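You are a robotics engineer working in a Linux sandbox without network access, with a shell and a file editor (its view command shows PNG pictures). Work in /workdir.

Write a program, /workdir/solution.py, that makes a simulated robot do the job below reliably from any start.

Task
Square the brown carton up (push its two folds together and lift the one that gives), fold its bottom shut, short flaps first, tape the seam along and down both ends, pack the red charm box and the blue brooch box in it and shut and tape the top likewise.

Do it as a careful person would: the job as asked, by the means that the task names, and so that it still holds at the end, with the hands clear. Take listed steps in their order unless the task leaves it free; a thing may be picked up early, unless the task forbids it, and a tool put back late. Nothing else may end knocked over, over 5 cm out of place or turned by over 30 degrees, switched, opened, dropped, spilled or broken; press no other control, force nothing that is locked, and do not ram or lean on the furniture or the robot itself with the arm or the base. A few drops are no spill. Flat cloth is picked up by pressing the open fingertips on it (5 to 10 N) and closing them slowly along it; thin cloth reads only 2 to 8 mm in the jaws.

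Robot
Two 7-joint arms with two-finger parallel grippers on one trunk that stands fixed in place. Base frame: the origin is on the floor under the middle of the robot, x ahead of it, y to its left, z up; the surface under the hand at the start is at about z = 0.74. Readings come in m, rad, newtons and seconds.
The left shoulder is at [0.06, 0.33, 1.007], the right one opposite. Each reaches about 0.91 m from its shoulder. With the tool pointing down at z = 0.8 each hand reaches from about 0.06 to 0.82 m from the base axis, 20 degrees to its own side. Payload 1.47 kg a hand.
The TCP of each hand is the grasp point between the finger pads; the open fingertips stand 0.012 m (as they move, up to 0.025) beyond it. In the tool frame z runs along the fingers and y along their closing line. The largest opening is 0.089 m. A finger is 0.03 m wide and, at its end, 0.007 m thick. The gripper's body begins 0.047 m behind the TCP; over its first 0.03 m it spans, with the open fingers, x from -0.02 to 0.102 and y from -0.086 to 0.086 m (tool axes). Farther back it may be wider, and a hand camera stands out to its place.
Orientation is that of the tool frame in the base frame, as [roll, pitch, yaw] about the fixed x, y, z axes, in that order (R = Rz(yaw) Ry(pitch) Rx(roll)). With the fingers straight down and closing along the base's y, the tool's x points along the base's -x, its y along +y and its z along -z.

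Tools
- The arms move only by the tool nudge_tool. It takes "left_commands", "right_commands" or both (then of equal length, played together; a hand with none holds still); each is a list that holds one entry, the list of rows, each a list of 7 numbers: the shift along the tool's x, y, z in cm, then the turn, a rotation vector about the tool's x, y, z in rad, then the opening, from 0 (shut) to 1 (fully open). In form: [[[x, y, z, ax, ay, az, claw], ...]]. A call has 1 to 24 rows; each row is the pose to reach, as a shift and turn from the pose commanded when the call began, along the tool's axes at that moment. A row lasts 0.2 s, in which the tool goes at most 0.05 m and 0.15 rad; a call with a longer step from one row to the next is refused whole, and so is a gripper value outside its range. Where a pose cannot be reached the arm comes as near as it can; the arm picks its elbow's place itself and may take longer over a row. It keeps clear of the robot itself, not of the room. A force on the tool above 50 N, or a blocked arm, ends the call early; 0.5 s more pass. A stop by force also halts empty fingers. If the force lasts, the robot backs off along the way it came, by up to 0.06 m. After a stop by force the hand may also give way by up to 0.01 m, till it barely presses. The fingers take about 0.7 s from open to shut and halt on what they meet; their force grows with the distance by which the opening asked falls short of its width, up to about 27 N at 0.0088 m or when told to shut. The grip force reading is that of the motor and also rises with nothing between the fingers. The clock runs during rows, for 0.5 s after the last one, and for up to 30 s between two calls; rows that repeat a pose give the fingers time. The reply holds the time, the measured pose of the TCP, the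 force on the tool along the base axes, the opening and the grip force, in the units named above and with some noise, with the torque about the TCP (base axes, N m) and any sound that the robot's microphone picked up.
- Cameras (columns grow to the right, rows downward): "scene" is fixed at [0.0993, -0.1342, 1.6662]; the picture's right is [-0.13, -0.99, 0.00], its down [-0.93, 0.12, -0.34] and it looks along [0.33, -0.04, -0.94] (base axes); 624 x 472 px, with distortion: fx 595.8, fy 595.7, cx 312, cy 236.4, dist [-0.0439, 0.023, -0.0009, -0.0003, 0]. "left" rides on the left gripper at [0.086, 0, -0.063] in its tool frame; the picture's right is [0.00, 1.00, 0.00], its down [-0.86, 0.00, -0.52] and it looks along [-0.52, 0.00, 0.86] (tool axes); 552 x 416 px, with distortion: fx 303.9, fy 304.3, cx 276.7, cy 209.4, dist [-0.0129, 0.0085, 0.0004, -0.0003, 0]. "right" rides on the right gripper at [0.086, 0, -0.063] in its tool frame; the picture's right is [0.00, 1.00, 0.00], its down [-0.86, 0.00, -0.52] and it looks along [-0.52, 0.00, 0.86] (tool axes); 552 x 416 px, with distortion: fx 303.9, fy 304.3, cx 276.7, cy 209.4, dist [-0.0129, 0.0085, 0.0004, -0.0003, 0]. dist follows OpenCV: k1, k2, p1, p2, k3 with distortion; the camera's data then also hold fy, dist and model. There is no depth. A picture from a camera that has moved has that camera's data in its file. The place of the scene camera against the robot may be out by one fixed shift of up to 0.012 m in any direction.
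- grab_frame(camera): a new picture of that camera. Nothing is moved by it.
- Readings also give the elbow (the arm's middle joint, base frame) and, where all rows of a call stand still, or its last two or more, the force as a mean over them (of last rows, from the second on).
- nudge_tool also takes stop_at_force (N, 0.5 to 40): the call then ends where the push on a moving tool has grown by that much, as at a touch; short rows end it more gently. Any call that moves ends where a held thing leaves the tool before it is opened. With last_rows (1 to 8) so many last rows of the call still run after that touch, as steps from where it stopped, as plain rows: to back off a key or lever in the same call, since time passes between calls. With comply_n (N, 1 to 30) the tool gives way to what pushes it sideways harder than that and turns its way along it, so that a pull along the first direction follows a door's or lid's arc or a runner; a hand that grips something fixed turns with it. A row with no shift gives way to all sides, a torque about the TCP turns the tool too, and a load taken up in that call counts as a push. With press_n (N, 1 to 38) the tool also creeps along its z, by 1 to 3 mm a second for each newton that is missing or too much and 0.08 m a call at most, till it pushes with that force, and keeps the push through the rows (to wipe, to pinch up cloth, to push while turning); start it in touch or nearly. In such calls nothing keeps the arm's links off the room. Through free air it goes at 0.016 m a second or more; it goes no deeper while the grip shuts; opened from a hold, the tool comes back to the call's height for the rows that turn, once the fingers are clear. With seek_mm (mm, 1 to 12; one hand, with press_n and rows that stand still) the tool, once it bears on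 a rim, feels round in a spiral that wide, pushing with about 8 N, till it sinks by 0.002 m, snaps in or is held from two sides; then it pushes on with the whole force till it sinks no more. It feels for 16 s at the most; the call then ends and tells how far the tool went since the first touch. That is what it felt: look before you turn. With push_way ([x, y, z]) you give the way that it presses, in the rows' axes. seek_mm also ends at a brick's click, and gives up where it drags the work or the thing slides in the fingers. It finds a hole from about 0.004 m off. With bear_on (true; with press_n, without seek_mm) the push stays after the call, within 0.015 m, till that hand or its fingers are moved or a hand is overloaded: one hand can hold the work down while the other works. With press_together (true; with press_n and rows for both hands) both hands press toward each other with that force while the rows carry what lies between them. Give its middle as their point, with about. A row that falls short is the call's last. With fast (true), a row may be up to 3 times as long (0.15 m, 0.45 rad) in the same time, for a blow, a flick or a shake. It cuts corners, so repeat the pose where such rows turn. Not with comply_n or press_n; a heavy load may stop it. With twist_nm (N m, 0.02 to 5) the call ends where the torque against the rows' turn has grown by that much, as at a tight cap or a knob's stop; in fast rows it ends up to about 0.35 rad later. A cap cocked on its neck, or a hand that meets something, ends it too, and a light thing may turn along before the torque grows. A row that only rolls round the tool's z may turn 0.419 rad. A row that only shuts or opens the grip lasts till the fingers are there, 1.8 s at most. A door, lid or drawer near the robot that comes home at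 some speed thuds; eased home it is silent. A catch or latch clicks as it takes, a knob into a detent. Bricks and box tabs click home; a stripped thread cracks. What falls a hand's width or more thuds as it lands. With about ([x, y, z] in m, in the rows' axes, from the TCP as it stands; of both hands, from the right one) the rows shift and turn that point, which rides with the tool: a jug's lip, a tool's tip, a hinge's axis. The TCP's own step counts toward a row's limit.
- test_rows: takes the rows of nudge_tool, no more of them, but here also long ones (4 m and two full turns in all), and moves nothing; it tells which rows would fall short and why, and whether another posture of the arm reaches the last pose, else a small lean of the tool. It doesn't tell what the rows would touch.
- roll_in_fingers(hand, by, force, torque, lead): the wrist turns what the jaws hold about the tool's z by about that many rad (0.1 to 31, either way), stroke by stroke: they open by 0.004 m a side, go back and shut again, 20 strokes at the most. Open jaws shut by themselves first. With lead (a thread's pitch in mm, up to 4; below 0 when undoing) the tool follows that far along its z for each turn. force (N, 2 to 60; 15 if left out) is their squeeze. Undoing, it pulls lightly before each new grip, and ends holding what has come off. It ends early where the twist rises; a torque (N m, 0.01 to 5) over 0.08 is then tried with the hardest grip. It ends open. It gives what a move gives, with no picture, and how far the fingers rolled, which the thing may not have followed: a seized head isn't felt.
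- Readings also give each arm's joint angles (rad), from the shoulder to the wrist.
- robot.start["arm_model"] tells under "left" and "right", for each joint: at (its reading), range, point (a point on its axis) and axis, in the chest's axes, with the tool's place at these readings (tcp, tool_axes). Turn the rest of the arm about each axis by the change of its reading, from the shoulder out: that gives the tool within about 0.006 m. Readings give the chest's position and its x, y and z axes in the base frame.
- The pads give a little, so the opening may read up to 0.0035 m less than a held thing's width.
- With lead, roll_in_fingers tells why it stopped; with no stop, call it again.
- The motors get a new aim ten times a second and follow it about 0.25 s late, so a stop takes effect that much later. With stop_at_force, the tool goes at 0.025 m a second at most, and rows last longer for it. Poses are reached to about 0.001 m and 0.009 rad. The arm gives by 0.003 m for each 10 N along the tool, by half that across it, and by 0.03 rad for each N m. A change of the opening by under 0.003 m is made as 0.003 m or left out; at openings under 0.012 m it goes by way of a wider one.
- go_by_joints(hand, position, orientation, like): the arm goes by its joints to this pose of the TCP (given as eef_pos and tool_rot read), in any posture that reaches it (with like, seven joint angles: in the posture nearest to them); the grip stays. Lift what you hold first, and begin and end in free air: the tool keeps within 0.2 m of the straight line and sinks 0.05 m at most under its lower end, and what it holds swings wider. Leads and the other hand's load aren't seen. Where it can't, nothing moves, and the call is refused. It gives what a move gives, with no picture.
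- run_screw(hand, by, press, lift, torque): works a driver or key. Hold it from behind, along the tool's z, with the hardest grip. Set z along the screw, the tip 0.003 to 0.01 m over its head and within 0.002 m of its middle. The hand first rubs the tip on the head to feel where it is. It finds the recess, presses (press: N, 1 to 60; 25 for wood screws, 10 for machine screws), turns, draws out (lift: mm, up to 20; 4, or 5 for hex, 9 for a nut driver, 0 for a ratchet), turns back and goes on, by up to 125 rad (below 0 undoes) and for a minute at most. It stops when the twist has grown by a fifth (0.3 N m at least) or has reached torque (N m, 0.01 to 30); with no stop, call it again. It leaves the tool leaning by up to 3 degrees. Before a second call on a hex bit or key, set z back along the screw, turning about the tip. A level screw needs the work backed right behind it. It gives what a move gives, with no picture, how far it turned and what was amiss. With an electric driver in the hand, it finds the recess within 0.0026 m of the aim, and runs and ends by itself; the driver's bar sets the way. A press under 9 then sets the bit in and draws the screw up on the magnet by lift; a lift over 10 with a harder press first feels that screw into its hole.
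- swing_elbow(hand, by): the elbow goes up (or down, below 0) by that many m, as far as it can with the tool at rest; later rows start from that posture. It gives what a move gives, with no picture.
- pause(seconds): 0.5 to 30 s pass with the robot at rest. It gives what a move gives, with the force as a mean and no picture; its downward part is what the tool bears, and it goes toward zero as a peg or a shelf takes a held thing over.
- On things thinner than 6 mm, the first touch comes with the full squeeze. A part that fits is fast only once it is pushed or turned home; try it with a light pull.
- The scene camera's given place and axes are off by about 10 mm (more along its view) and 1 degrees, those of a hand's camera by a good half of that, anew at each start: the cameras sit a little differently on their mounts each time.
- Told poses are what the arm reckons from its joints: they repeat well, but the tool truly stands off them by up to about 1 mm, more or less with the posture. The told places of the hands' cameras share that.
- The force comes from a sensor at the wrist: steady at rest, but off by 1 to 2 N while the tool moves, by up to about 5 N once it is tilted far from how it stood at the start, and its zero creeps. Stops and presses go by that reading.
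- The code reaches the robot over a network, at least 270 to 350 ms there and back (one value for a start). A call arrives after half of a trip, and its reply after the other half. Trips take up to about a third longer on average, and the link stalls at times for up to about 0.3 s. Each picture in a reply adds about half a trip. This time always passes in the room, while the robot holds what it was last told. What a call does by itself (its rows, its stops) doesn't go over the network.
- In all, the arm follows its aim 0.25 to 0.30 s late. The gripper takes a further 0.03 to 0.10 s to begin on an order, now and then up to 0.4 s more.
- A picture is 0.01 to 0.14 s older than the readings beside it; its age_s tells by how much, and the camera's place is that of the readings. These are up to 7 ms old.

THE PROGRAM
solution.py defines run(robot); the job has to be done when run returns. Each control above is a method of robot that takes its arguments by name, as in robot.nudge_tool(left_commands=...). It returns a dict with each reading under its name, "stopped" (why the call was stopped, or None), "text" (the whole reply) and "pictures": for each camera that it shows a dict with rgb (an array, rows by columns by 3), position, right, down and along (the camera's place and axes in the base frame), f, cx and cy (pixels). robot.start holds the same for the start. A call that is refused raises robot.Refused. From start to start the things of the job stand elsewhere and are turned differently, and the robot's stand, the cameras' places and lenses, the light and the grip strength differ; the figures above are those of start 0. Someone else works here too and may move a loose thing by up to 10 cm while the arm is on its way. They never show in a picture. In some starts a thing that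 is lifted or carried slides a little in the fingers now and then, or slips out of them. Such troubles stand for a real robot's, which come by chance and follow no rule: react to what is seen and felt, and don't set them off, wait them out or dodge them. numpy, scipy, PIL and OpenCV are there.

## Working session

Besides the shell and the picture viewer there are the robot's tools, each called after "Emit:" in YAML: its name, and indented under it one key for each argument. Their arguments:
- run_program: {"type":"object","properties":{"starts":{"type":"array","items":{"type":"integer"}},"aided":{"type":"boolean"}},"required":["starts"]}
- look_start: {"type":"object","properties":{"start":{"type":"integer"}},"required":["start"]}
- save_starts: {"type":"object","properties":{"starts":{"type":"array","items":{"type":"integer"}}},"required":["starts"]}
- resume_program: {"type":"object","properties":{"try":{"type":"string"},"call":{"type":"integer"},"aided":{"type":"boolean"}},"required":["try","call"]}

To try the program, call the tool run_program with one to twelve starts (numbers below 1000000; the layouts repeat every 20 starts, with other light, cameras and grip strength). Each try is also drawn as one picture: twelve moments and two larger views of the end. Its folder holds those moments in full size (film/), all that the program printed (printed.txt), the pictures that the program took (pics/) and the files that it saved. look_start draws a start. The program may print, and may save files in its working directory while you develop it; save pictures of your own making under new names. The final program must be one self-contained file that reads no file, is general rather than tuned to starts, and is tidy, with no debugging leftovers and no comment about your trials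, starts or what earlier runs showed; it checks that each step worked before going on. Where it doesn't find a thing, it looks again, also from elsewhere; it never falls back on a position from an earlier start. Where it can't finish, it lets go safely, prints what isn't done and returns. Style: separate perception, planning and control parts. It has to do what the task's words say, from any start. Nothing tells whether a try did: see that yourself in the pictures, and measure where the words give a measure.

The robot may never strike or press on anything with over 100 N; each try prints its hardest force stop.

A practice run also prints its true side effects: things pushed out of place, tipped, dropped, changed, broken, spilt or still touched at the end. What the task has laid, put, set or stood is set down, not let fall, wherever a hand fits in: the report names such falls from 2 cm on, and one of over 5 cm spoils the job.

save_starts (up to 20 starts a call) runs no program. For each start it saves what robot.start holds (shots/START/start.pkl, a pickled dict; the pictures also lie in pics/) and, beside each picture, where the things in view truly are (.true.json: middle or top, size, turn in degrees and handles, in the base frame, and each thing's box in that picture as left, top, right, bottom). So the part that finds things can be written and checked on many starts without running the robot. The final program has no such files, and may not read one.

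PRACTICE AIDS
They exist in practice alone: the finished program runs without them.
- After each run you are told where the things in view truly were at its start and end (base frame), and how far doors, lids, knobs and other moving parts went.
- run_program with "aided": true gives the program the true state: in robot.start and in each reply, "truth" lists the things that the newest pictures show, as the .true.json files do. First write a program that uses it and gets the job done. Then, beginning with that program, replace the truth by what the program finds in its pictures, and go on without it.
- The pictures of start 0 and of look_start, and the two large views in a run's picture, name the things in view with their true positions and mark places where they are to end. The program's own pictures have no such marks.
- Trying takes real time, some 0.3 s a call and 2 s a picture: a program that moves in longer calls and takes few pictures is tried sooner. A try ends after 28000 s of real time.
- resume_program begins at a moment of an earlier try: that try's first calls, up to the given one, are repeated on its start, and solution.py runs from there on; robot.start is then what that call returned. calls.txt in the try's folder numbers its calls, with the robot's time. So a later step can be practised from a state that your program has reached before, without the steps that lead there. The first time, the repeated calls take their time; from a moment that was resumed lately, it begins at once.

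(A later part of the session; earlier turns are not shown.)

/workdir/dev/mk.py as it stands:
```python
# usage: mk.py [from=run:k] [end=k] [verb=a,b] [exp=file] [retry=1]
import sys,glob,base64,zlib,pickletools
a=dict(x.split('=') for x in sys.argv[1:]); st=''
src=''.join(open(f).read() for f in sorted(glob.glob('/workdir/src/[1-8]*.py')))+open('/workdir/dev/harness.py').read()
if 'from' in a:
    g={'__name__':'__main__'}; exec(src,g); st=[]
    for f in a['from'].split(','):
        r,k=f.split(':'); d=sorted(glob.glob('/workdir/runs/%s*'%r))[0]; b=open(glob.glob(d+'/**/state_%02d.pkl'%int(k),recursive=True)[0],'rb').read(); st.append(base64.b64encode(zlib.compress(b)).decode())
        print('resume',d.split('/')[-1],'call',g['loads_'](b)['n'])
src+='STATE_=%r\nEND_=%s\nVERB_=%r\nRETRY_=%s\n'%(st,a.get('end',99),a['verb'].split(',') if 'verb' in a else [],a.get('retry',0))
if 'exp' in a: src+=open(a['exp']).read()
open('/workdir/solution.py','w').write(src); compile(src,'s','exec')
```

View /workdir/runs/095_start164/film.png

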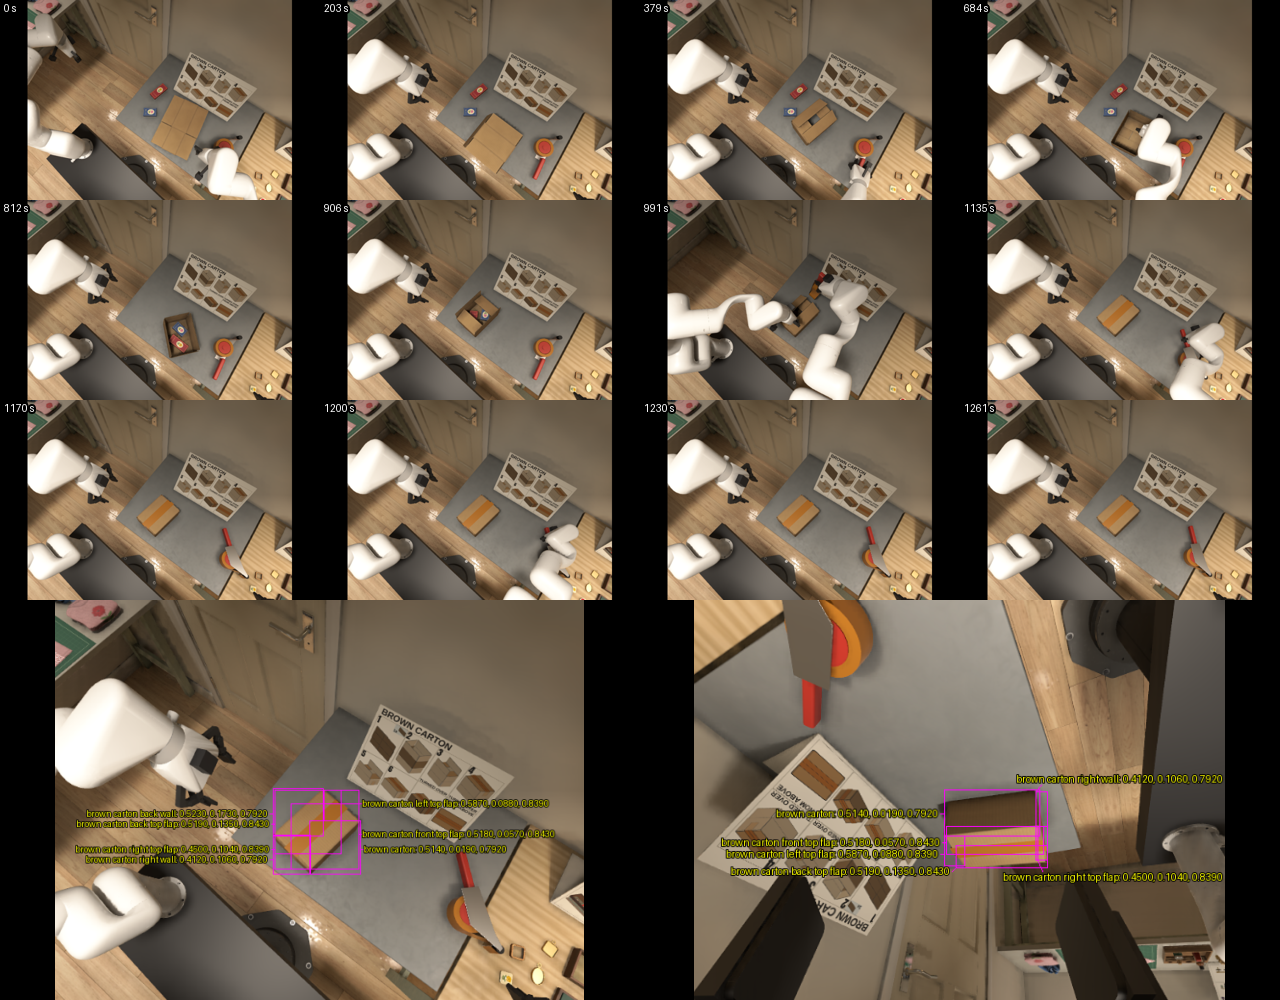

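View /workdir/runs/095_start160/film.png

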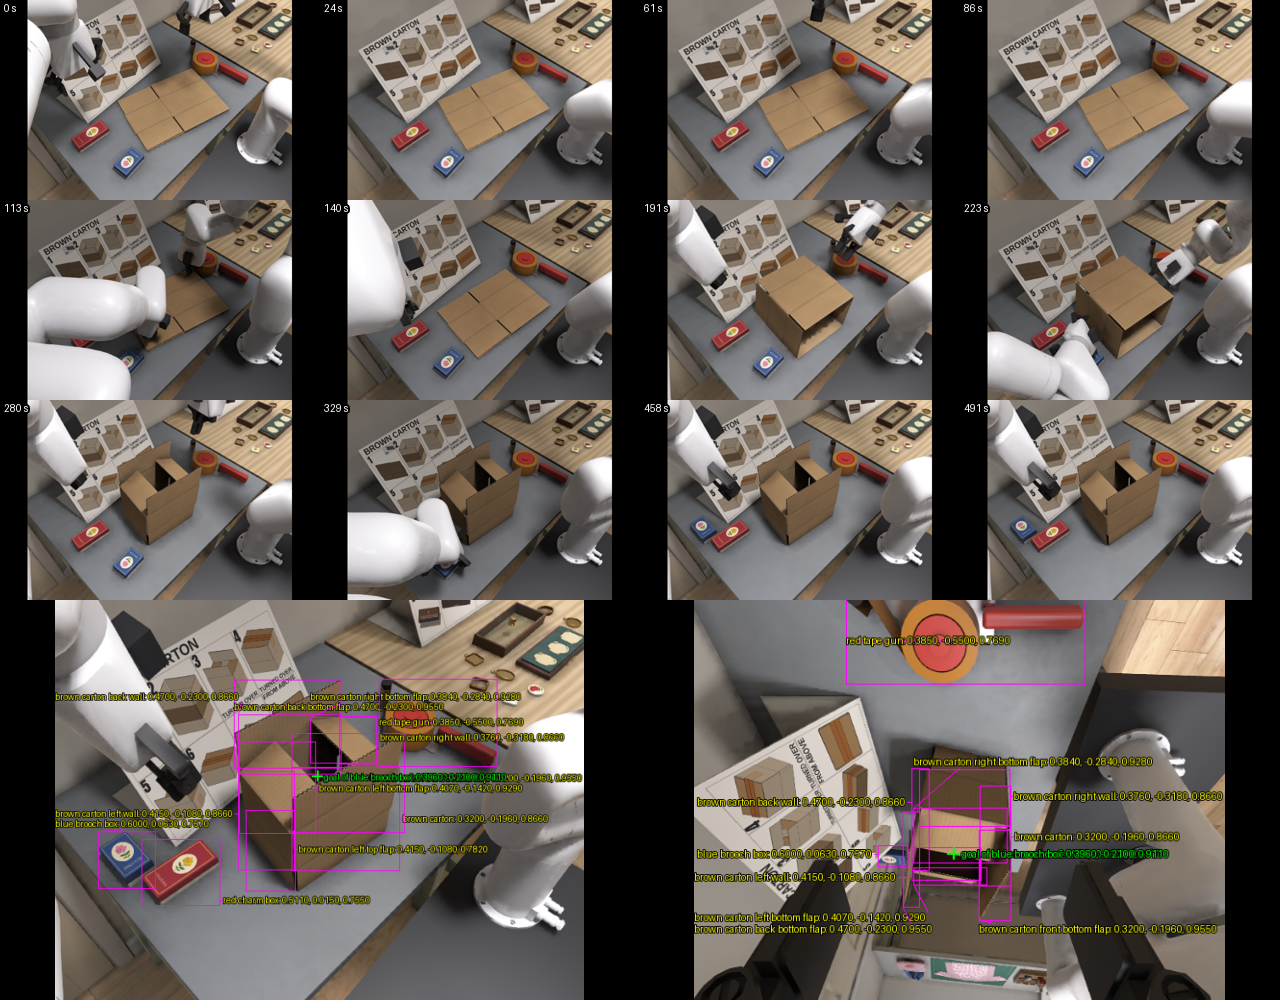

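```bash
cd /workdir && cat src/60_tactics.py; ls -t exp | head -8
```

```text
# ======================================================================================
# Planning: who does what, and where the carton is to stand for it
# ======================================================================================

SHORT_FOLD = 135
SHORT_REST, LONG_REST = 70, 48
SQUARE_ENOUGH, SHORT_FOLDED, LONG_FOLDED, SHUT = 70, 55, 27, 80
EASY, HARD = 0.9, 2.5
STATIONS = 600
BOTH_WAYS, EITHER = (1, -1), ((1,), (-1,))
BERTH_WAYS = tuple(itertools.product(BOTH_WAYS, BOTH_WAYS))
PINCHES = tuple(itertools.product((45, 55), (-20, 0, 20)))
SHUT_HOLDS = tuple((camera, *way) for camera in BOTH_WAYS for way in ((0, 0), (-15, 0), (15, 25), (-15, -25)))
STEADY_HOLDS = tuple(itertools.product(BOTH_WAYS, (20, 45), (0, 70, 135)))


class Plan(NamedTuple):
    """skill gives the skill for the thing as it is seen last; tracks tells each hand's part in it."""
    skill: Callable
    tracks: dict
    goal: Thing = None

    @property
    def cost(self):
        return max(track.cost for track in self.tracks.values())

    def paths(self, thing):
        skill = self.skill(thing)
        return {side: skill(*track.choice) for side, track in self.tracks.items()}


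def worst(plans):
    return max(plan.cost for plan in plans) if plans and None not in plans else np.inf


def cheapest(plans):
    return min(filter(None, plans), key=lambda plan: plan.cost, default=None)


def gun_load(grasp):
    return np.c_[grasp.inverse().points(Gun.SPHERES[:, :3]), Gun.SPHERES[:, 3]]


def box_load(box):
    centres = np.linspace(-1, 1, 4)[:, None] * X * (box.half[0] - box.half[1] / 2)
    return np.c_[box_grasp(box).inverse().points(centres), np.full(4, norm(box.half[1:]))]


class Tactics:
    """Each method returns None where there is no way."""

    def __init__(self, planner, world):
        self.planner, self.world = planner, world

    def two_handed(self, carton, skill, variants, goal=None):
        work = carton.blocks() + (goal.blocks() if goal else [])
        tracks = self.planner.pair(skill(carton), list(variants), self.world.blocks("carton"), work)
        return tracks and Plan(skill, tracks, goal)

    def one_handed(self, thing, skill, choices, goal=None, sides=SIDES, **options):
        found = [Plan(skill, {side: track}, goal) for side in sides for track in self.planner.tracks(
            side, skill(thing), list(choices), self.world.blocks(thing.name), thing.blocks(), **options)[:1]]
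        return cheapest(found)

    def passes(self, course, margin=0.008):
        """Whether a thing keeps clear of everything on a course, or at least comes no nearer."""
        room = [self.world.room_around(thing) for thing in course]
        return min(room) > min(margin, room[0] - margin / 3)

    def slides(self, start, goal):
        level = glide(start, goal, 0).inverse()
        return [replace(start, pose=glide(start, goal, t).carry(level.carry(start.pose))) for t in np.linspace(0, 1, 7)]

    def drag(self, carton, goal):
        if not self.passes(self.slides(carton, goal)):
            return None
        spots = ((0.15, 0.0), (0.14, 0.095), (0.14, -0.095))
        plans = [self.two_handed(carton, lambda seen: partial(dragging, seen, goal),
                                 itertools.product([spot], (0, 20), (0, 90, -90)), goal) for spot in spots]
        return cheapest(plans)

    def square(self, carton):
        if self.world.room(carton.opened(OVERFOLD).skin(), "carton") < 0.008:
            return None
        return self.two_handed(carton, lambda seen: partial(squaring, seen), EITHER)

    def tip(self, carton, axis, sense, goal):
        swing = wrap(bearing(goal.pose.R[:, axis]) - bearing(carton.pose.R[:, axis]))
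        course = partial(quarter_turn, axis=axis, sense=sense, spot=goal.pose.p, swing=swing)
        if abs(swing) > 80 or not self.passes(course(carton)):
            return None
        return self.two_handed(carton, lambda seen: partial(tipping, course(seen), axis, sense), PINCHES, goal)

    def carry(self, carton, goal, lift):
        """By a long flap while they stand, else between both hands."""
        if carton.long_flaps.max() > LONG_FOLDED:
            return cheapest(self.tip(carton, axis, 0, goal) for axis in (0, 1))
        if not self.passes(self.slides(carton, goal)):
            return None
        return self.one_handed(carton, lambda seen: partial(carrying, seen, goal, lift),
                               list(itertools.product(BOTH_WAYS, BOTH_WAYS)), goal)

    def fold_short(self, carton, deepest=SHORT_FOLD):
        return self.two_handed(carton, lambda seen: partial(short_folding, seen, deepest), [()])

    def fold_long(self, carton):
        lead = np.diff(carton.long_flaps)[0] * carton.upper_end
        return cheapest(self.two_handed(carton, lambda seen, first=first: partial(long_folding, seen, first), [()])
                        for first in BOTH_WAYS if first * lead > -20)

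    def tape(self, carton, grasp=GUN_GRASP):
        """The gun's plan, and those of the hand that holds the carton ahead of the gun and behind it."""
        blocks, work = self.world.blocks("carton", Gun.name), carton.blocks()
        helps = ((shutting, ("hover", "near", "climb", "onto", "start"), SHUT_HOLDS),
                 (steadying, ("corner", "down", "cut", "leave"), STEADY_HOLDS))

        @cache
        def holds(skill, variants, direction):
            choices = [(direction, *variant) for variant in variants]
            return self.planner.tracks("left", partial(skill, carton), choices, blocks, work)[:40]

        best = None
        for gun in self.planner.tracks("right", partial(taping, carton, grasp), EITHER, blocks, work,
                                       gun_load(grasp), seeds=24)[:14]:
            if best and gun.cost > worst(best) - 0.15:
                break
            plans = [Plan(lambda seen: partial(taping, seen, grasp), {"right": gun})]
            for skill, stages, variants in helps:
                hold = next((t for t in holds(skill, variants, *gun.choice) if gun.gap_during(stages, t) > 0.006), None)
                if hold is None:
                    break
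                plans.append(Plan(partial(partial, skill), {"left": hold}))
            if len(plans) == 3 and worst(plans) < worst(best):
                best = plans
        return best

    def take_gun(self, gun):
        if gun.upper_side < 1:
            return None
        return self.one_handed(gun, lambda seen: partial(gun_taking, seen), [()], sides=["right"], seeds=60)

    def right_gun(self, gun, home):
        """Bring a fallen gun a step nearer to lying where it can be taken."""
        def lay(there):
            spot = there if gun.upper_side else there.rolled(90 * np.sign(gun.pose.R[2, 1]))
            goal = gun.placed(spot.pose.p, there.yaw)
            course = righting_course(gun, goal)
            course.append(course[-1].upsets()[-1] if gun.upper_side < 0 else there)
            rolls = np.array([state.pose.points(ROLL_CENTRE) for state in course[4:]])
            if self.world.table.inset(rolls).min() < 0.05 or not self.passes(course, 0.015):
                return None
            return self.one_handed(gun, lambda seen: partial(righting, righting_course(seen, goal)),
                                   list(itertools.product(BOTH_WAYS, (0, 20, 40))), course[-1], seeds=8)

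        shifts = sorted(itertools.product(np.linspace(-0.2, 0.08, 8), np.linspace(-0.08, 0.28, 10)), key=norm)
        goals = (home.moved(*shift, by) for shift in shifts for by in (0, 25, -25) if gun.upper_side >= 0)
        halts = (home.moved(*shift, by) for by in (0, 45, -45, 90, -90, 135, -135, 180) for shift in shifts[::2])
        halts = (halt for halt in halts if gun.upper_side < 1 or halt.distance(gun) > 0.1)
        return next(filter(None, map(lay, itertools.chain(filter(self.take_gun, goals), halts))), None)

    def put_back(self, thing, side, grasp, open_grip):
        return self.one_handed(thing, lambda seen: partial(putting_back, seen), [(grasp, open_grip)],
                               sides=[side], seeds=60)

    def take_box(self, box):
        if box.on_end:
            return None
        return self.one_handed(box, lambda seen: partial(box_taking, seen), EITHER, seeds=8)

    def lay_down(self, box):
        """Lay a box that stands on an end at the nearest place where it can then be taken."""
        def lay(there):
            goal = Box.lying(box.colour).placed(there.pose.p, there.yaw - 90)
            clear = self.world.table.inset(goal.skin()).min() > 0.01 and self.world.room_around(goal) > 0.02
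            if not (clear and self.passes(self.slides(box, there)) and self.take_box(goal)):
                return None
            return self.one_handed(box, lambda seen: partial(laying_down, seen, there),
                                   list(itertools.product(BOTH_WAYS, (30, 45, 60))), goal, seeds=8)

        shifts = sorted(itertools.product(np.linspace(-0.1, 0.1, 5), repeat=2), key=norm)
        places = (box.moved(*shift, by) for shift in shifts for by in (0, 60, -60, 120, -120))
        return next((plan for plan in map(lay, places) if worst([plan]) < HARD), None)

    def pack(self, carton, box, side, way):
        return self.one_handed(carton, lambda seen: partial(packing, seen, box, box_grasp(box)), [way],
                               sides=[side], seeds=8)

    def out_of_the_way(self, box, side):
        """The box at a place further from the middle of the table, where a hand can put it and take it again."""
        def remoteness(there):
            return there.blocks()[0].distance(self.world.middle)

        def free(there):
            return table.inset(there.skin()).min() > 0.015 and self.world.room(there.skin(), box.name) > 0.035

        table = self.world.table
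        spots = table.pose.points(level_grid(np.arange(0.06, 0.45, 0.03), np.arange(0.05, table.width, 0.02), 0.0))
        yaws = bearing(table.pose.R[:, 0]) + vec(0, 180)
        places = [box.placed(spot, yaw) for spot in spots.reshape(-1, 3) for yaw in yaws]
        places = sorted((there for there in places if remoteness(there) > remoteness(box) + 0.03), key=remoteness)
        return next((there for there in filter(free, reversed(places))
                     if worst([self.put_back(there, side, box_grasp(box), 1.0), self.take_box(there)]) < EASY), None)

    def given(self, thing):
        return Tactics(self.planner, self.world.having(thing))

    def for_taping(self, carton):
        """All that shutting and taping the carton takes where it stands."""
        plans = self.tape(carton.folded(90, LONG_REST))
        return plans and [*plans, self.fold_long(carton), self.given(carton).take_gun(self.world.things[Gun.name])]

    def for_packing(self, carton, ways):
        """All that packing the carton and folding its short flaps takes where it stands, the boxes' plans first."""
        boxes, fold, then = self.world.boxes, self.fold_short(carton), self.given(carton)
        takes = [fold and (then.lay_down(box) if box.on_end else then.take_box(box)) for box in boxes]
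        if None in takes:
            return None
        packs = [[self.pack(carton, take.goal or box, *take.tracks, way) for box, take in zip(boxes, takes)]
                 for way in ways]
        return [*min(packs, key=worst), *takes, fold]

    def stations(self, carton, yaws, overhang=-0.008, margin=0.02):
        """The carton at some of the places and turns where it stands on the table, clear of everything."""
        table, level, (body,) = self.world.table, level_frame(carton, 0.0), carton.blocks()
        skin, corners = level.inverse().points(carton.skin()[::2]), self.world.corners("carton")
        spots = level_grid(np.arange(0.08, 0.3, 0.015), np.arange(0.2, table.width - 0.2, 0.015), 0.0)
        spots, found = table.pose.points(spots).reshape(-1, 1, 3), []
        for yaw in yaws:
            points, around = spots + skin @ turn(UP, yaw).T, level.points((corners - spots) @ turn(UP, yaw))
            room = np.minimum(self.world.room(points, "carton"), body.distance(around).min(1))
            footing = table.inset(points[:, skin[:, 2] < TABLE + 0.012]).min(1)
            found += [(spot[0], yaw) for spot in spots[(room > margin) & (footing > -overhang)]]
        return [carton.placed(*found[index]) for index in self.planner.random.permutation(len(found))[:STATIONS]]

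    def best_move(self, carton, stations, need, move, enough=8):
        """The plan that brings the carton to a station where what it needs next is easiest done.

        need gives the plans for that at a station. Stations are tried in turn, then round the best one.
        """
        rated = {}

        def rate(index):
            cost = worst(need(stations[index]))
            plan = cost < np.inf and move(stations[index])
            effort = max(plan.cost, 0.6) + carton.distance(stations[index]) if plan else np.inf
            rated[index] = cost + 0.5 * effort, plan

        def ranked():
            return sorted((index for index in rated if rated[index][1]), key=lambda index: rated[index][0])

        def with_errors(index):
            errors = ((0.006, 0.005, 2.5), (-0.006, 0.005, -2.5), (0.0, -0.007, 0.0))
            return rated[index][0] + np.mean([min(3.0, worst(need(stations[index].moved(*e)))) for e in errors])

        for index in range(len(stations)):
            rate(index)
            if len(ranked()) >= enough:
                break
        if not ranked():
            return None
        best, untried = stations[ranked()[0]], set(range(len(stations))) - set(rated)
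        for index in sorted(untried, key=lambda i: best.distance(stations[i]))[:2 * enough]:
            rate(index)
        return rated[min(ranked()[:4], key=with_errors)][1]

    def drag_to_square(self, carton):
        """A slide to where the flat carton can be squared up, or else to where such a slide can begin."""
        def onward(there):
            drags = (self.drag(there, goal) for goal in sorted(goals, key=there.distance)[:8])
            return [next(filter(None, drags), None)]

        yaws = [yaw for yaw in np.r_[-130:-49:5, 50:131:5] if abs(wrap(yaw - carton.yaw)) < 125]
        goals, slide = self.stations(carton, yaws, 0.06, 0.012), partial(self.drag, carton)
        plan = self.best_move(carton, goals, lambda there: [self.square(there)], slide, 16)
        goals = [] if plan else list(filter(self.square, goals))
        if goals:
            halts = self.stations(carton, carton.yaw + np.arange(-60, 61, 10), 0.13)
            return self.best_move(carton, halts, onward, slide)
        return plan

    def carry_for(self, carton, need, lift):
        stations = self.stations(carton, carton.yaw + np.arange(-120, 121, 8))
        return self.best_move(carton, stations, need, lambda there: self.carry(carton, there, lift))

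    def tips(self, carton, end):
        """The quarter turns that bring an end nearer to being up: axis, sense and the carton after it."""
        turns = [(axis, sense, carton.tipped(carton.pose.R[:, axis], 90 * sense).settled())
                 for axis in (0, 1) for sense in BOTH_WAYS if abs(carton.pose.R[2, axis]) < 0.5]
        return [turned for turned in turns if turned[2].upper_end * end > carton.upper_end * end]

    def tip_toward(self, carton, end, need):
        """A quarter turn toward having an end up, or else a swing on the table that makes one possible."""
        def onward(there):
            if there.upper_end == end:
                return need(there)
            return [cheapest(self.tip(there, *turned) for turned in self.tips(there, end))]

        def swings(axis):
            return np.arange(-30, 31, 10) - wrap(bearing(carton.pose.R[:, axis]) + 90, 180)

        def search(axis, sense, tipped):
            if abs(swings(axis).mean()) > 62 or not self.planner.pair(
                    partial(tipping, [carton] * 2, axis, sense), list(PINCHES), self.world.blocks("carton")):
                return None
            return self.best_move(carton, self.stations(tipped, tipped.yaw + swings(axis)), onward,
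                                  partial(self.tip, carton, axis, sense), 5)

        return (cheapest(search(*turned) for turned in self.tips(carton, end))
                or cheapest(search(axis, 0, carton) for axis in {turned[0] for turned in self.tips(carton, end)}))


upset2.py
recover.py
rebuild103.py
pop.py
peek.py
gunback.py
gunflip.py
upset.py
```

```bash
cd /workdir && sed -n 136,215p src/25_things.py; sed -n '/^class Table/,$p' src/25_things.py; python3 dev/mk.py end=5
```

```text
@dataclass(frozen=True)
class Gun(Thing):
    """The origin is the middle of the roller; x points to the nose, y to the roll, z along the roller."""
    name = "tape gun"
    PLATE = ((0.006, -0.005), (0.006, 0.006), (-0.076, 0.074), (-0.18, 0.07), (-0.18, 0.012))
    SPHERES = np.array([(-0.008, 0.006, 0, 0.030), (-0.045, 0.022, 0, 0.034)]
                       + [(*centre, 0.036) for centre in circle(ROLL_CENTRE, 0.027, 6)]
                       + [(x, 0.033, 0, 0.021) for x in (-0.185, -0.22, -0.255, -0.285)])

    @classmethod
    def lying(cls):
        return cls(Pose(vec(0, 0, TABLE + GUN_HALF_WIDTH), np.eye(3)))

    @property
    def upper_side(self):
        """Which end of the roller is up, or 0 while it stands."""
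        return int(np.round(self.pose.R[2, 2]))

    def lies_like(self, other):
        return self.upper_side == other.upper_side and self.distance(other) < 0.04

    def upsets(self):
        """On either side, on its roller and on its roll."""
        rests = ((0, 0, GUN_HALF_WIDTH), (180, 0, 0.025), (90, -6.6, ROLLER), (-90, -21, 0.147))
        return [Gun(Pose(at_height(self.pose.p, TABLE + z), turn(UP, self.yaw) @ turn(Y, pitch) @ turn(X, roll)))
                for roll, pitch, z in rests]

    def skin(self):
        return np.concatenate([block.corners() for block in self.blocks()])

    def rolled(self, by):
        """A gun that lies on a side, turned about its length round the edge that stays on the table."""
        R = turn(heading(self.yaw), by)
        pivot = at_height(min(self.skin(), key=lambda corner: R[2] @ corner), TABLE)
        return Gun(Pose(pivot + R @ (self.pose.p - pivot), R @ self.pose.R))

    def blocks(self):
        z = GUN_HALF_WIDTH
        roll = [Block(self.pose.points(ROLL_CENTRE), self.pose.R @ turn(UP, a), vec(0.053, 0.022, z))
                for a in (0, 45, 90, 135)]
        return roll + [Block.between((-0.295, 0.021, -z), (-0.16, 0.046, 0.017), self.pose),
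                       Block.between((-0.07, -0.012, -z), (0.012, 0.04, z), self.pose)]

    def solids(self):
        def disc(radius, low, high):
            return self.pose.points(np.concatenate([circle(ROLL_CENTRE + UP * z, radius) for z in (low, high)]))

        plate = self.pose.points(np.c_[self.PLATE, np.full(len(self.PLATE), -GUN_HALF_WIDTH)])
        side = Solid(plate) if self.pose.R[2, 2] < -0.7 else Solid(disc(0.037, 0.024, 0.025), "red")
        return [Solid(disc(ROLL_RADIUS, -0.024, 0.024), "orange"), side,
                Solid(Block.between(HANDLE_LOW, HANDLE_HIGH, self.pose).corners(), "red")]

    def marks(self):
        def mark(colour, local, above, weight):
            points = local @ self.pose.R.T @ turn(UP, self.yaw)
            return Mark(colour, self.pose.p[2] + points[:, 2].mean() + above, points[:, :2], weight)

        handle = mark("red", np.linspace((-0.285, 0.033, 0), (-0.185, 0.033, 0), 12), 0.012, 0.4)
        if not self.upper_side:
            return [handle, mark("orange", ROLL_CENTRE + rectangle(0.03, 0.014) @ (X, UP), 0.045, 0.6)]
        return [handle, mark("orange", circle(ROLL_CENTRE, 0.046), 0.024, 0.4),
                mark("red", circle(ROLL_CENTRE, 0.028), 0.024, 0.2)]


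@dataclass(frozen=True)
class Carton(Thing):
    """x runs along the seam and z toward the top flaps; the origin is the middle of the tube.

    skew is the angle between its walls. flaps holds, for the bottom and for the top, how far the
    short flaps at -x and +x and the long flaps at -y and +y are folded in; taped holds the ends that are sealed.
    """
    skew: float = 90.0
    flaps: dict = field(default_factory=lambda: {BOTTOM: np.zeros(4), TOP: np.zeros(4)})
    taped: tuple = ()
    name = "carton"

    @classmethod
    def flat(cls):
        return cls(Pose(np.zeros(3), frame(vec(0, 1, 0), vec(1, 0, 0))), FLAT_SKEW).settled()
class Table(NamedTuple):
    """x runs from the near edge away from the robot, y from the right edge to the left."""
    pose: Pose
    width: float

    def inset(self, points):
        """How far inside the top's outline points are."""
        x, y, _ = np.moveaxis(self.pose.inverse().points(points), -1, 0)
        return np.minimum.reduce([x, TABLE_DEPTH - x, y, self.width - y])


ROBOT_STAND = [Block.between((-0.3, -0.6, 0.0), (0.17, 0.6, TABLE)),
               Block.between((-0.3, -0.12, 0.0), (-0.04, 0.12, 2.0))]
UNSEEN_ROOM = ROBOT_STAND + [Block.between((0.2, -1.2, 0.0), (1.3, 1.2, 0.86)),
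                             Block.between((0.57, -1.2, 0.0), (1.3, 1.2, 1.03))]


class World:
    """The table, what stands around it, and by name the things that lie on it."""

    def __init__(self, table, leaflet):
        self.table, self.things = table, {}
        wall = (TABLE_DEPTH, -2, 0), (2, 2, 3)
        next_table = (-0.15, -2, 0), (1, -0.09, TABLE + 0.06)
        next_leaflet = (0.36, -2, 0), (1, -0.13, TABLE + 0.3)
        around = [Block.between(*span, table.pose) for span in (wall, next_table, next_leaflet)]
        self.fixtures = ROBOT_STAND + leaflet + around

    def having(self, thing):
        """The same world with a thing at another place."""
        world = copy(self)
        world.things = {**self.things, thing.name: thing}
        return world

    @property
    def middle(self):
        """The middle of the free part of the table."""
        return self.table.pose.points(vec(0.2, self.table.width / 2, TABLE))

    @property
    def boxes(self):
        return [thing for thing in self.things.values() if isinstance(thing, Box)]

    def blocks(self, *but):
        things = [thing for name, thing in self.things.items() if name not in but]
        return self.fixtures + [block for thing in things for block in thing.blocks()]

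    def corners(self, *but):
        return np.concatenate([block.corners() for block in self.blocks(*but)])

    def room(self, points, *but):
        """How far clouds of points are from the nearest obstacle."""
        return np.minimum.reduce([block.distance(points).min(-1) for block in self.blocks(*but)])

    def room_around(self, thing):
        """How far a thing is from everything else."""
        corners = self.corners(thing.name)
        return min(self.room(thing.skin(), thing.name), *(block.distance(corners).min() for block in thing.blocks()))
```

Emit:
run_program:
  starts: [160]
  aided: true

```text
start 160: the program ran to its end; ended at 393 s after 210 calls; force stops 0; side effects: none; picture: runs/096_start160/film.png
truly, at the start (base frame, m): brown carton middle [0.413, -0.212, 0.742], turned -109.0 degrees; red charm box middle [0.511, 0.015, 0.755], turned 173.0 degrees; brown carton inside top [0.371, -0.198, 0.818], turned -109.0 degrees; blue brooch box middle [0.338, -0.003, 0.757], turned 3.0 degrees; brown carton back wall middle [0.365, -0.354, 0.751], turned to 178.0 degrees (shut 90.0, open 0.0); brown carton back top flap middle [0.449, -0.383, 0.751], turned to 0.0 degrees (shut 90.0, open 0.0); brown carton back bottom flap middle [0.281, -0.326, 0.751], turned to 0.0 degrees (shut 90.0, open 0.0); red tape gun middle [0.385, -0.55, 0.769], turned 1.0 degrees; brown carton left wall middle [0.423, -0.184, 0.748], turned to 2.0 degrees (shut 90.0, open 0.0); brown carton front top flap middle [0.497, -0.241, 0.742], turned to 0.0 degrees (shut 90.0, open 0.0); brown carton left bottom flap middle [0.342, -0.156, 0.748], turned to 0.0 degrees (shut 90.0, open 0.0); brown carton front bottom flap middle [0.329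, -0.184, 0.742], turned to 0.0 degrees (shut 90.0, open 0.0); brown carton left top flap middle [0.503, -0.211, 0.748], turned to 0.0 degrees (shut 90.0, open 0.0); carton leaflet middle [0.668, -0.22, 0.873], turned -88.0 degrees
truly, at the end (base frame, m): brown carton middle [0.365, -0.114, 0.866], turned -155.0 degrees; red charm box middle [0.511, 0.015, 0.755], turned 173.0 degrees; blue brooch box middle [0.339, -0.001, 0.757], turned 2.0 degrees; brown carton front bottom flap middle [0.378, -0.141, 0.94], turned to 52.3 degrees (shut 90.0, open 0.0); brown carton left bottom flap middle [0.457, -0.154, 0.914], turned to 88.8 degrees (shut 90.0, open 0.0); brown carton back bottom flap middle [0.413, -0.231, 0.944], turned to 45.5 degrees (shut 90.0, open 0.0); brown carton right bottom flap middle [0.333, -0.215, 0.914], turned to 88.6 degrees (shut 90.0, open 0.0); brown carton left wall middle [0.492, -0.139, 0.866], turned to 87.4 degrees (shut 90.0, open 0.0); red tape gun middle [0.385, -0.55, 0.769], turned 1.0 degrees; brown carton right wall middle [0.298, -0.23, 0.866], turned to 87.4 degrees (shut 90.0, open 0.0); brown carton front top flap middle [0.366, -0.114, 0.778], turned to 1.3 degrees (shut 90.0, open 0.0)
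truly, parts that move: brown carton back wall turns from 90 (shut) to 0 (open) degrees: 178 at the start, 45 to 178 on the way, 92.6 at the end; brown carton back top flap turns from 90 (shut) to 0 (open) degrees: 0 at the start, 0 to 1.5 on the way, 0.1 at the end; brown carton back bottom flap turns from 90 (shut) to 0 (open) degrees: 0 at the start, -2.3 to 90.3 on the way, 45.5 at the end; brown carton left wall turns from 90 (shut) to 0 (open) degrees: 2 at the start, 2 to 135 on the way, 87.4 at the end; brown carton front top flap turns from 90 (shut) to 0 (open) degrees: 0 at the start, 0 to 1.3 on the way, 1.3 at the end; brown carton left bottom flap turns from 90 (shut) to 0 (open) degrees: 0 at the start, 0 to 129.3 on the way, 88.8 at the end; brown carton front bottom flap turns from 90 (shut) to 0 (open) degrees: 0 at the start, 0 to 90.4 on the way, 52.3 at the end; brown carton left top flap turns from 90 (shut) to 0 (open) degrees: 0 at the start, 0 to 0 on the way, -0 at the end
end #210 t=392 real 624
```

```bash
cd /workdir && cp bak/solution_095.py solution.py; cut -c1-170 runs/096_start160/log.txt | grep -v bear; cat exp/rebuild103.py; ls runs/095_start160/pics | grep png | head -40 | tr '\n' ' '; cat runs/095_start160/pics/$(ls runs/095_start160/pics | grep json | head -1); sed -n 1,12p runs/095_start160/calls.txt
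```

```text
[0] find the things #0 t=0 real 0 cpu 1
[1] square the carton up #54 t=88 real 113 cpu 5
   #62 at carton cost 0.40 {'l': (-1, (0.14, 0.095), 0, -90), 'r': (1, (0.14, 0.095), 0, 0)} err 0,1,-0/0.1 -> 374,-273,-100 sk2 
   #66 see 388,-284,-109 sk2  s0.67 err -1,-2,-0/-0.0 | sk2  @413,-212
   #83 see 377,-275,-100 sk2  s0.97 err -0,1,-0/-0.2 | sk2  @390,-202
   #83 see tape gun s0.89 err 1,3,0/1.5 up [0. 0. 1.] at [ 0.529 -0.592] 3
   #93 at carton cost 0.99 {'l': (-1, 1), 'r': (1, 1)} err -1,1,-0/-0.2 
   #97 see 375,-277,-101 sk2  s0.81 err -1,-1,-0/-0.7 | sk2  @390,-202
   #115 see 389,-214,-100 sk80  s0.94 err 0,1,-0/-0.1 | sk80  @391,-202
[2] turn its bottom up #115 t=197 real 303 cpu 12
   #125 at carton cost 1.43 {'l': (-1, 45, -20), 'r': (1, 45, -20)} err -0,1,-0/-0.1 -> 378,-213,-90 sk80 0,0,0,0
   #129 see 389,-213,-101 sk79  s0.66 err 1,3,-0/-0.7 | sk80  @391,-202
   #142 see 380,-213,-91 sk89 3,2,1,3 s0.94 err 1,2,1/-0.8 | sk90  @302,-213
[3] fold the bottom's short flaps #142 t=242 real 376 cpu 16
   #150 at carton cost 0.41 {'l': (-1,), 'r': (1,)} err 1,1,1/-0.7 
   #154 see 379,-213,-91 sk90 -2,1,1,2 s0.84 err 0,1,1/-0.7 | sk90  @302,-213
   #164 see 380,-214,-91 sk88 70,70,1,1 s0.90 err 1,1,1/-0.9 | sk88 B67,67,0,0 @302,-211
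[4] fold the bottom's long flaps #164 t=281 real 441 cpu 17
   #171 at carton cost 0.27 {'r': (1, -1)} err 1,1,1/-0.8 -> 394,-184,-155 sk88 70,70,1,1
   #174 see 380,-214,-91 sk88 69,71,1,-2 s0.92 err 1,1,1/-1.0 | sk88 B67,67,0,0 @302,-211
   #184 see 397,-185,-155 sk87 70,70,3,1 s0.84 err 2,0,1/0.2 | sk87 B67,67,0,0 @366,-114
   #193 at carton cost 0.92 {'l': (-1,), 'r': (1,)} err 1,1,1/0.2 
   #197 see 395,-184,-155 sk86 67,66,2,1 s0.86 err 1,2,1/0.1 | sk87 B67,67,0,0 @366,-114
   #210 see 396,-185,-154 sk87 90,90,47,55 s0.87 err 2,0,1/0.6 | sk87 B89,89,52,46 @365,-114
end #210 t=392 real 624
def run(robot):
    import builtins
    R=Proxy_(robot,466,EXTRA_); job=Job(R); spy_(job,R)
    job.mover.blocks=lambda:UNSEEN_ROOM+[Block.between((0.2,-1.2,0),(1.3,1.2,0.93))]
    job.views=[job.hands.picture(c) for c in job.tour()]; job.eyes.calibrate(job.views); V=job.views
    table=find_table(V); W=World(table,find_leaflet(V,table)); job.adopt(W)
    c=Carton(Pose(np.zeros(3),frame(UP*BOTTOM,X))).settled().sealed(); c=c.tipped(X,180).settled()
    for t in (c,Gun.lying()):
        s=find(V,t,table); W.things[t.name]=s.thing; print(t.name,s.support,err_(s.thing,R.T))
    job.lost['blue box']=Box.lying('blue').placed(vec(.45,.1,0),0); job.packed={'red box'}
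    print({k:v for k,v in R.T.items() if 'box' in k}, W.things['carton'].pose)
    red=R.T['red charm box']; C=W.things['carton']
    def d(way):
        f=level_frame(C,0,way[0]); b=BERTHS['red']; return norm(f.points(vec(b.along,b.across*way[1],0))[:2]-red['centre'][:2])+abs(wrap(C.yaw+b.yaw*way[1]-red['yaw']+90,180))/1000
    job.berth_way=min(BERTH_WAYS,key=d); print(job.berth_way,[d(w) for w in BERTH_WAYS])
    job.mover.stand_by(); save_(job,11); print('n',R.n)
000_left.png 000_right.png 000_scene.png 022_left.png 027_left.png 033_left.png 038_left.png 045_right.png 052_right.png 057_right.png 062_right.png 066_scene.png 067_left.png 068_right.png 075_scene.png 076_left.png 077_right.png 081_scene.png 082_left.png 083_right.png 101_scene.png 102_left.png 103_right.png 111_scene.png 112_left.png 113_right.png 116_scene.png 117_left.png 118_right.png 137_scene.png 138_left.png 139_right.png 148_scene.png 149_left.png 150_right.png 153_scene.png 154_left.png 155_right.png 169_scene.png 170_left.png {"position": [0.3779, 0.0095, 1.1306], "right": [-0.0037, 1.0, 0.0009], "down": [0.8557, 0.0028, 0.5175], "along": [0.5175, 0.0027, -0.8557], "f": 303.9, "cx": 276.7, "cy": 209.4, "fy": 304.3, "dist": [-0.0129, 0.0085, 0.0004, -0.0003, 0], "model": "radial", "age_s": 0.042}1 1.9 s go_by_joints
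2 4.0 s go_by_joints
3 5.9 s go_by_joints
4 7.8 s go_by_joints
5 9.8 s go_by_joints
6 11.7 s go_by_joints
7 13.8 s go_by_joints
8 15.9 s go_by_joints
9 17.9 s go_by_joints
10 20.0 s go_by_joints
11 22.0 s go_by_joints
12 23.9 s go_by_joints
```

```bash
cd /workdir && cat src/50_motion_planning.py; cat dev/ld.py; sed -n '/^def gun_taking/,/^def putting_back/p' src/55_skills.py; grep -n "GUN_GRASP =" src/*.py
```

```text
# ======================================================================================
# Planning: postures and routes
# ======================================================================================

FINGER_SPHERES = 6
NO_LOAD = np.zeros((0, 4))
ROUTE_MARGIN = 0.025


class Track(NamedTuple):
    """The postures that an arm takes along a path, with its hull and the path's stage at each."""
    choice: tuple
    stages: list
    q: np.ndarray
    centres: np.ndarray
    radii: np.ndarray
    cost: float

    def gap(self, other):
        """The least distance from another arm that moves in step."""
        return sphere_gap(self.centres, self.radii, other.centres, other.radii).min()

    def gap_during(self, stages, other):
        """The least distance, in some stages, from another arm anywhere on its track."""
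        centres = self.centres[np.isin(self.stages, stages), None]
        return sphere_gap(centres, self.radii, other.centres, other.radii).min()


def sphere_gap(centres, radii, other_centres, other_radii):
    squares = (centres ** 2).sum(-1)[..., :, None] + (other_centres ** 2).sum(-1)[..., None, :]
    apart = np.sqrt(np.maximum(squares - 2 * centres @ other_centres.swapaxes(-1, -2), 0))
    return (apart - radii[:, None] - other_radii).min((-1, -2))


def block_gaps(centres, radii, blocks):
    gaps = np.ones(centres.shape[:-1])
    for block in blocks:
        gaps = np.minimum(gaps, block.distance(centres) - radii)
    return gaps


def self_gap(centres, radii):
    return sphere_gap(centres[..., Arm.WRIST:, :], radii[Arm.WRIST:], centres[..., :Arm.TRUNK, :], radii[:Arm.TRUNK])


class Planner:
    """Finds postures for tool paths, and routes between postures, clear of what stands around."""

    def __init__(self, arms):
        self.arms = arms
        self.random = np.random.default_rng(1)

    def tracks(self, side, skill, choices, blocks, work=(), load=NO_LOAD, near=None, start=None, seeds=5):
        """The workable ways for one arm to do a skill with any of some choices, cheapest first.

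        Fingers and load may touch the table. The hand may touch the work, the arm's links may not.
        """
        arm, paths = self.arms[side], [skill(*choice) for choice in choices]
        blocks = [*blocks, self.arms[other(side)].pedestal]
        stages = [stage for stage, poses in paths[0].items() for _ in poses]
        paths = [sum(path.values(), []) for path in paths]
        p = np.array([[pose.p for pose in path] for path in paths])
        R = np.array([[pose.R for pose in path] for path in paths])
        hand = np.array([np.r_[hand_spheres(pose.grip), load] for pose in paths[0]])
        body = len(hand[0]) - len(load) - FINGER_SPHERES
        tool = p[:, :, None] + hand[..., :3] @ R.swapaxes(-1, -2)
        gaps = block_gaps(tool, hand[0, :, 3], blocks)
        gaps[..., :body] = np.minimum(gaps[..., :body], tool[..., :body, 2] - hand[0, :body, 3] - TABLE) - 0.003
        room = gaps.min((1, 2))
        stretch = norm(p - 0.22 * R[..., 2] - arm.shoulder)
        index = np.flatnonzero((room > 0) & (stretch.max(1) < 0.76) & (stretch.min(1) > 0.16))
        if not len(index):
            return []
        if start is None:
            q, index = arm.seeds(p[index, 0], R[index, 0], seeds).reshape(-1, 7), np.repeat(index, seeds)
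        else:
            q = np.tile(start, (len(index), 1))
        postures = np.zeros((len(index), 0, 7))
        for t in range(p.shape[1]):
            fresh = t == 0 and start is None
            q, miss = arm.solve(p[index, t], R[index, t], q, 8 if fresh else 4,
                                0.1 * fresh * (np.arange(len(q)) % 2)[:, None])
            good = (miss < 0.001) & (arm.leeway(q) > 0.12)
            q, index, postures = q[good], index[good], np.concatenate([postures, q[:, None]], 1)[good]
            if not len(index):
                return []
        centres, radii = arm.hull(postures, hand)
        links = slice(Arm.TRUNK, len(Arm.LINKS))
        link_room = np.minimum(block_gaps(centres[..., links, :], radii[links], [*blocks, *work]),
                               centres[..., links, 2] - radii[links] - TABLE).min((1, 2)) - 0.008
        room = np.minimum(room[index], np.minimum(link_room, self_gap(centres, radii).min(1) + 0.01))
        travel = 0.05 + 4 * norm(np.diff(p, axis=1)) + norm(to_rotvec(R[:, 1:] @ R[:, :-1].swapaxes(-1, -2)))
        haste = np.abs(np.diff(postures, axis=1)).max(2) / travel[index]
        cost = (np.abs(postures - arm.REST).max(1) @ vec(0.15, 0.2, 0.2, 0.15, 0.12, 0.08, 0.05)
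                + 4 * np.maximum(0, 0.45 - arm.leeway(postures).min(1))
                + 2 * np.maximum(0, 0.9 - postures[..., 3].min(1))
                + 0.5 * np.maximum(0, haste.max(1, initial=0) - 1.5)
                + 30 * np.maximum(0, 0.02 - room))
        if near is not None:
            cost += 0.06 * norm(postures[:, 0] - near)
        return [Track(choices[index[i]], stages, postures[i], centres[i], radii, cost[i])
                for i in np.argsort(cost) if room[i] > 0]

    def pair(self, skill, variants, blocks, work=(), depth=12):
        """The cheapest tracks, by side, for a skill whose two roles the arms share; None if there are none."""
        pairs = []
        for role in (1, -1):
            left = self.tracks("left", skill, [(role, *v) for v in variants], blocks, work)
            right = left and self.tracks("right", skill, [(-role, *v) for v in variants], blocks, work)
            pairs += itertools.product(left[:depth], right[:depth])
        for a, b in sorted(pairs, key=lambda two: two[0].cost + two[1].cost):
            if a.gap(b) > 0.004:
                return {"left": a, "right": b}
        return None

    def route(self, side, start, goal, hand, blocks, other_hull, cares=()):
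        """Postures that lead from start to goal by straight joint moves; None if there is no way.

        cares give margins, for the tool's place and axes, that are to stay above zero or else no worse than
        at the route's ends. All but the first are given up, one by one, where they leave no way.
        """
        arm = self.arms[side]
        floors = [min(0, *care(*arm.forward(np.array([start, goal]))[:2])) - 0.01 for care in cares]

        def room(q):
            centres, radii = arm.hull(q, hand)
            moving, sizes = centres[..., Arm.TRUNK:, :], radii[Arm.TRUNK:]
            gaps = np.minimum(block_gaps(moving, sizes, blocks), moving[..., 2] - sizes - TABLE).min(-1)
            gaps = np.minimum(gaps, sphere_gap(moving, sizes, *other_hull))
            gaps = np.minimum(gaps, self_gap(centres, radii) + ROUTE_MARGIN)
            for care, floor in zip(cares, floors):
                gaps = np.where(care(*arm.forward(q)[:2]) > floor, gaps, -1.0)
            return gaps

        if sphere_gap(*arm.hull(goal, hand), *other_hull) < 0:
            return None
        ends = [(end, room(end) - 0.004) for end in (start, goal)]

        def free(a, b, samples):
            q = a[..., None, :] + (b - a)[..., None, :] * np.linspace(0, 1, samples)[:, None]
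            needed = np.minimum.reduce([least + 0.025 * norm(q - end) for end, least in ends])
            return (room(q) >= np.minimum(needed, ROUTE_MARGIN)).all(-1)

        def first_free(routes):
            routes.sort(key=lambda r: norm(np.diff([start, *r], axis=0)).sum())
            for r in routes[:12]:
                if all(free(a, b, 48) for a, b in zip([start, *r], r)):
                    return r
            return None

        found = first_free([[goal]])
        for spread in (0.25, 0.5, 0.9):
            if found:
                break
            share = self.random.uniform(size=(2, 160, 1))
            vias = start + (goal - start) * share[0]
            vias[:, :6] += 0.6 * share[1] * (arm.REST - vias)[:, :6]
            vias = arm.within_limits(vias + spread * self.random.normal(size=vias.shape) * (arm.SPREAD + 0.2))
            vias = vias[(room(vias) > ROUTE_MARGIN) & (arm.leeway(vias) > 0.12)]
            out, back = free(start, vias, 14), free(goal, vias, 14)
            found = first_free([[via, goal] for via in vias[out & back]])
            if not found and out.any() and back.any():
                a, b = map(np.array, zip(*itertools.product(vias[out][:16], vias[back][:16])))
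                linked = free(a, b, 14)
                found = first_free([[x, y, goal] for x, y in zip(a[linked], b[linked])])
        if not found and len(cares) > 1:
            return self.route(side, start, goal, hand, blocks, other_hull, cares[:-1])
        return found


def carrying_cares(grasp, table):
    """A load is never turned over, and is best carried level and low over the table, in case it slips."""
    def upright(R):
        return (R @ grasp.R[2])[..., 2]

    return (lambda p, R: upright(R) + 0.3, lambda p, R: table.inset(p) - 0.04,
            lambda p, R: TABLE + 0.33 - p[..., 2], lambda p, R: upright(R) - cos(25))


def camera_pose(eye, target, roll, grip=1.0):
    """The tool pose for a picture from eye toward target; with no roll the picture's top is ahead."""
    axes = frame(target - eye, vec(0.0, -1.0, 0.0)) @ turn(UP, roll)
    return Pose(eye, axes).carry(CAMERA_MOUNT.inverse()).gripping(grip)


import sys,pickle,time,glob,json,os
exec(''.join(open(f).read() for f in sorted(glob.glob('/workdir/src/[1-8]*.py'))))
np.set_printoptions(precision=3,suppress=True,linewidth=200)
SURV=sorted(glob.glob('/workdir/runs/03[012]_start*/survey.pkl'),key=lambda f:int(f.split('start')[1].split('/')[0]))
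def start(s): return pickle.load(open('/workdir/shots/%d/start.pkl'%s,'rb'))
def shot_truth(s):
    T={}
    for f in glob.glob('/workdir/shots/%d/pics/*.true.json'%s):
        d=json.load(open(f)); T.update({t['name']:t for t in (d['things'] if isinstance(d,dict) else d)})
    return T
def survey(f,cal=True):
    s=int(f.split('start')[1].split('/')[0]); data,T=pickle.load(open(f,'rb')); T={**shot_truth(s),**T}
    views=[View(*d) for d in data]
    if cal:
        c=f[:-4]+'_cal.pkl'
        if not os.path.exists(c): pickle.dump({k:tuple(v) for k,v in calibrate(views).items()},open(c,'wb'))
        fx={k:Pose(*v) for k,v in pickle.load(open(c,'rb')).items()}
        for c in fx:
            own=[v for v in views if v.camera==c]
            for v in own: v.correct(fx[c],(0,0))
            g=table_tint(own)
            for v in own: v.correct(fx[c],g)
    return s,views,T
def show(ims,cols=3,scale=1,name='a'):
    w=max(i.shape[1] for i in ims); h=max(i.shape[0] for i in ims); ims=[np.pad(i,((0,h-i.shape[0]),(0,w-i.shape[1]),(0,0))) for i in ims]
    ims+=[ims[0]*0]*(-len(ims)%cols); o=np.vstack([np.hstack(ims[k:k+cols]) for k in range(0,len(ims),cols)])
    cv2.imwrite('/workdir/view/%s.png'%name,cv2.resize(o[:,:,::-1],None,fx=scale,fy=scale,interpolation=cv2.INTER_AREA))
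class Fake:
    def __init__(s,st): s.start=st
def gun_taking(gun):
    """Take the gun by its handle. Its nose would droop, but the tilted hand's palm props its tail."""
    around = GUN_GRASP.gripping(0.55)
    return located(gun.pose, hover=[around.shifted(vec(0.01, 0, 0.085))], near=[around],
                   lift=[GUN_GRASP.shifted(UP * 0.03), GUN_GRASP.shifted(vec(0.04, 0, 0.09))])


def righting_course(gun, goal):
    """A fallen gun on its way to a goal; one that lies the wrong way up is there tilted onto its roll."""
    lift = UP * 0.02 * (not gun.upper_side)
    across = [Gun(gun.pose.toward(goal.pose, t).shifted(lift)) for t in np.linspace(0, 1, 7)]
    return [gun, *across, *(map(goal.rolled, (20, 40, 58, 74)) if gun.upper_side < 0 else [goal])]


def righting(course, camera, lean):
    """Lead a gun by its handle, with its head on the table; carry one that stands by its roll, and nudge it over."""
    gun = course[0]
    up = gun.pose.R[2]
    spot, grip = (GUN_GRASP.p - X * 0.022, 0.7) if gun.upper_side else (ROLL_CENTRE + up * 0.03, 1.0)
    grasp = Pose(spot, frame(X * sin(lean) - up * cos(lean), X * camera))
    first, *holds, last = (there.pose.carry(grasp) for there in course)
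    around, free = first.gripping(grip), last.gripping(grip)
    if gun.upper_side:
        leave = [free._replace(R=hold.R) for hold in reversed(holds[6:])]
    else:
        arc = ((0.012, 0.0), (0.05, 0.024), (0.1, 0.024))
        leave = [free.shifted(UP * rise - course[-1].pose.R[:, 2] * by) for by, rise in arc]
    return dict(hover=[around.shifted(UP * 0.085)], near=[around], carry=[hold.shifted(UP * 0.003) for hold in holds],
                down=[last], release=[free], leave=[*leave, leave[-1].shifted(UP * 0.085)])


def putting_back(thing, grasp, open_grip):
src/55_skills.py:10:GUN_GRASP = Pose(vec(-0.205, 0.033, 0.0), frame(leaning(X, 45), X))
```

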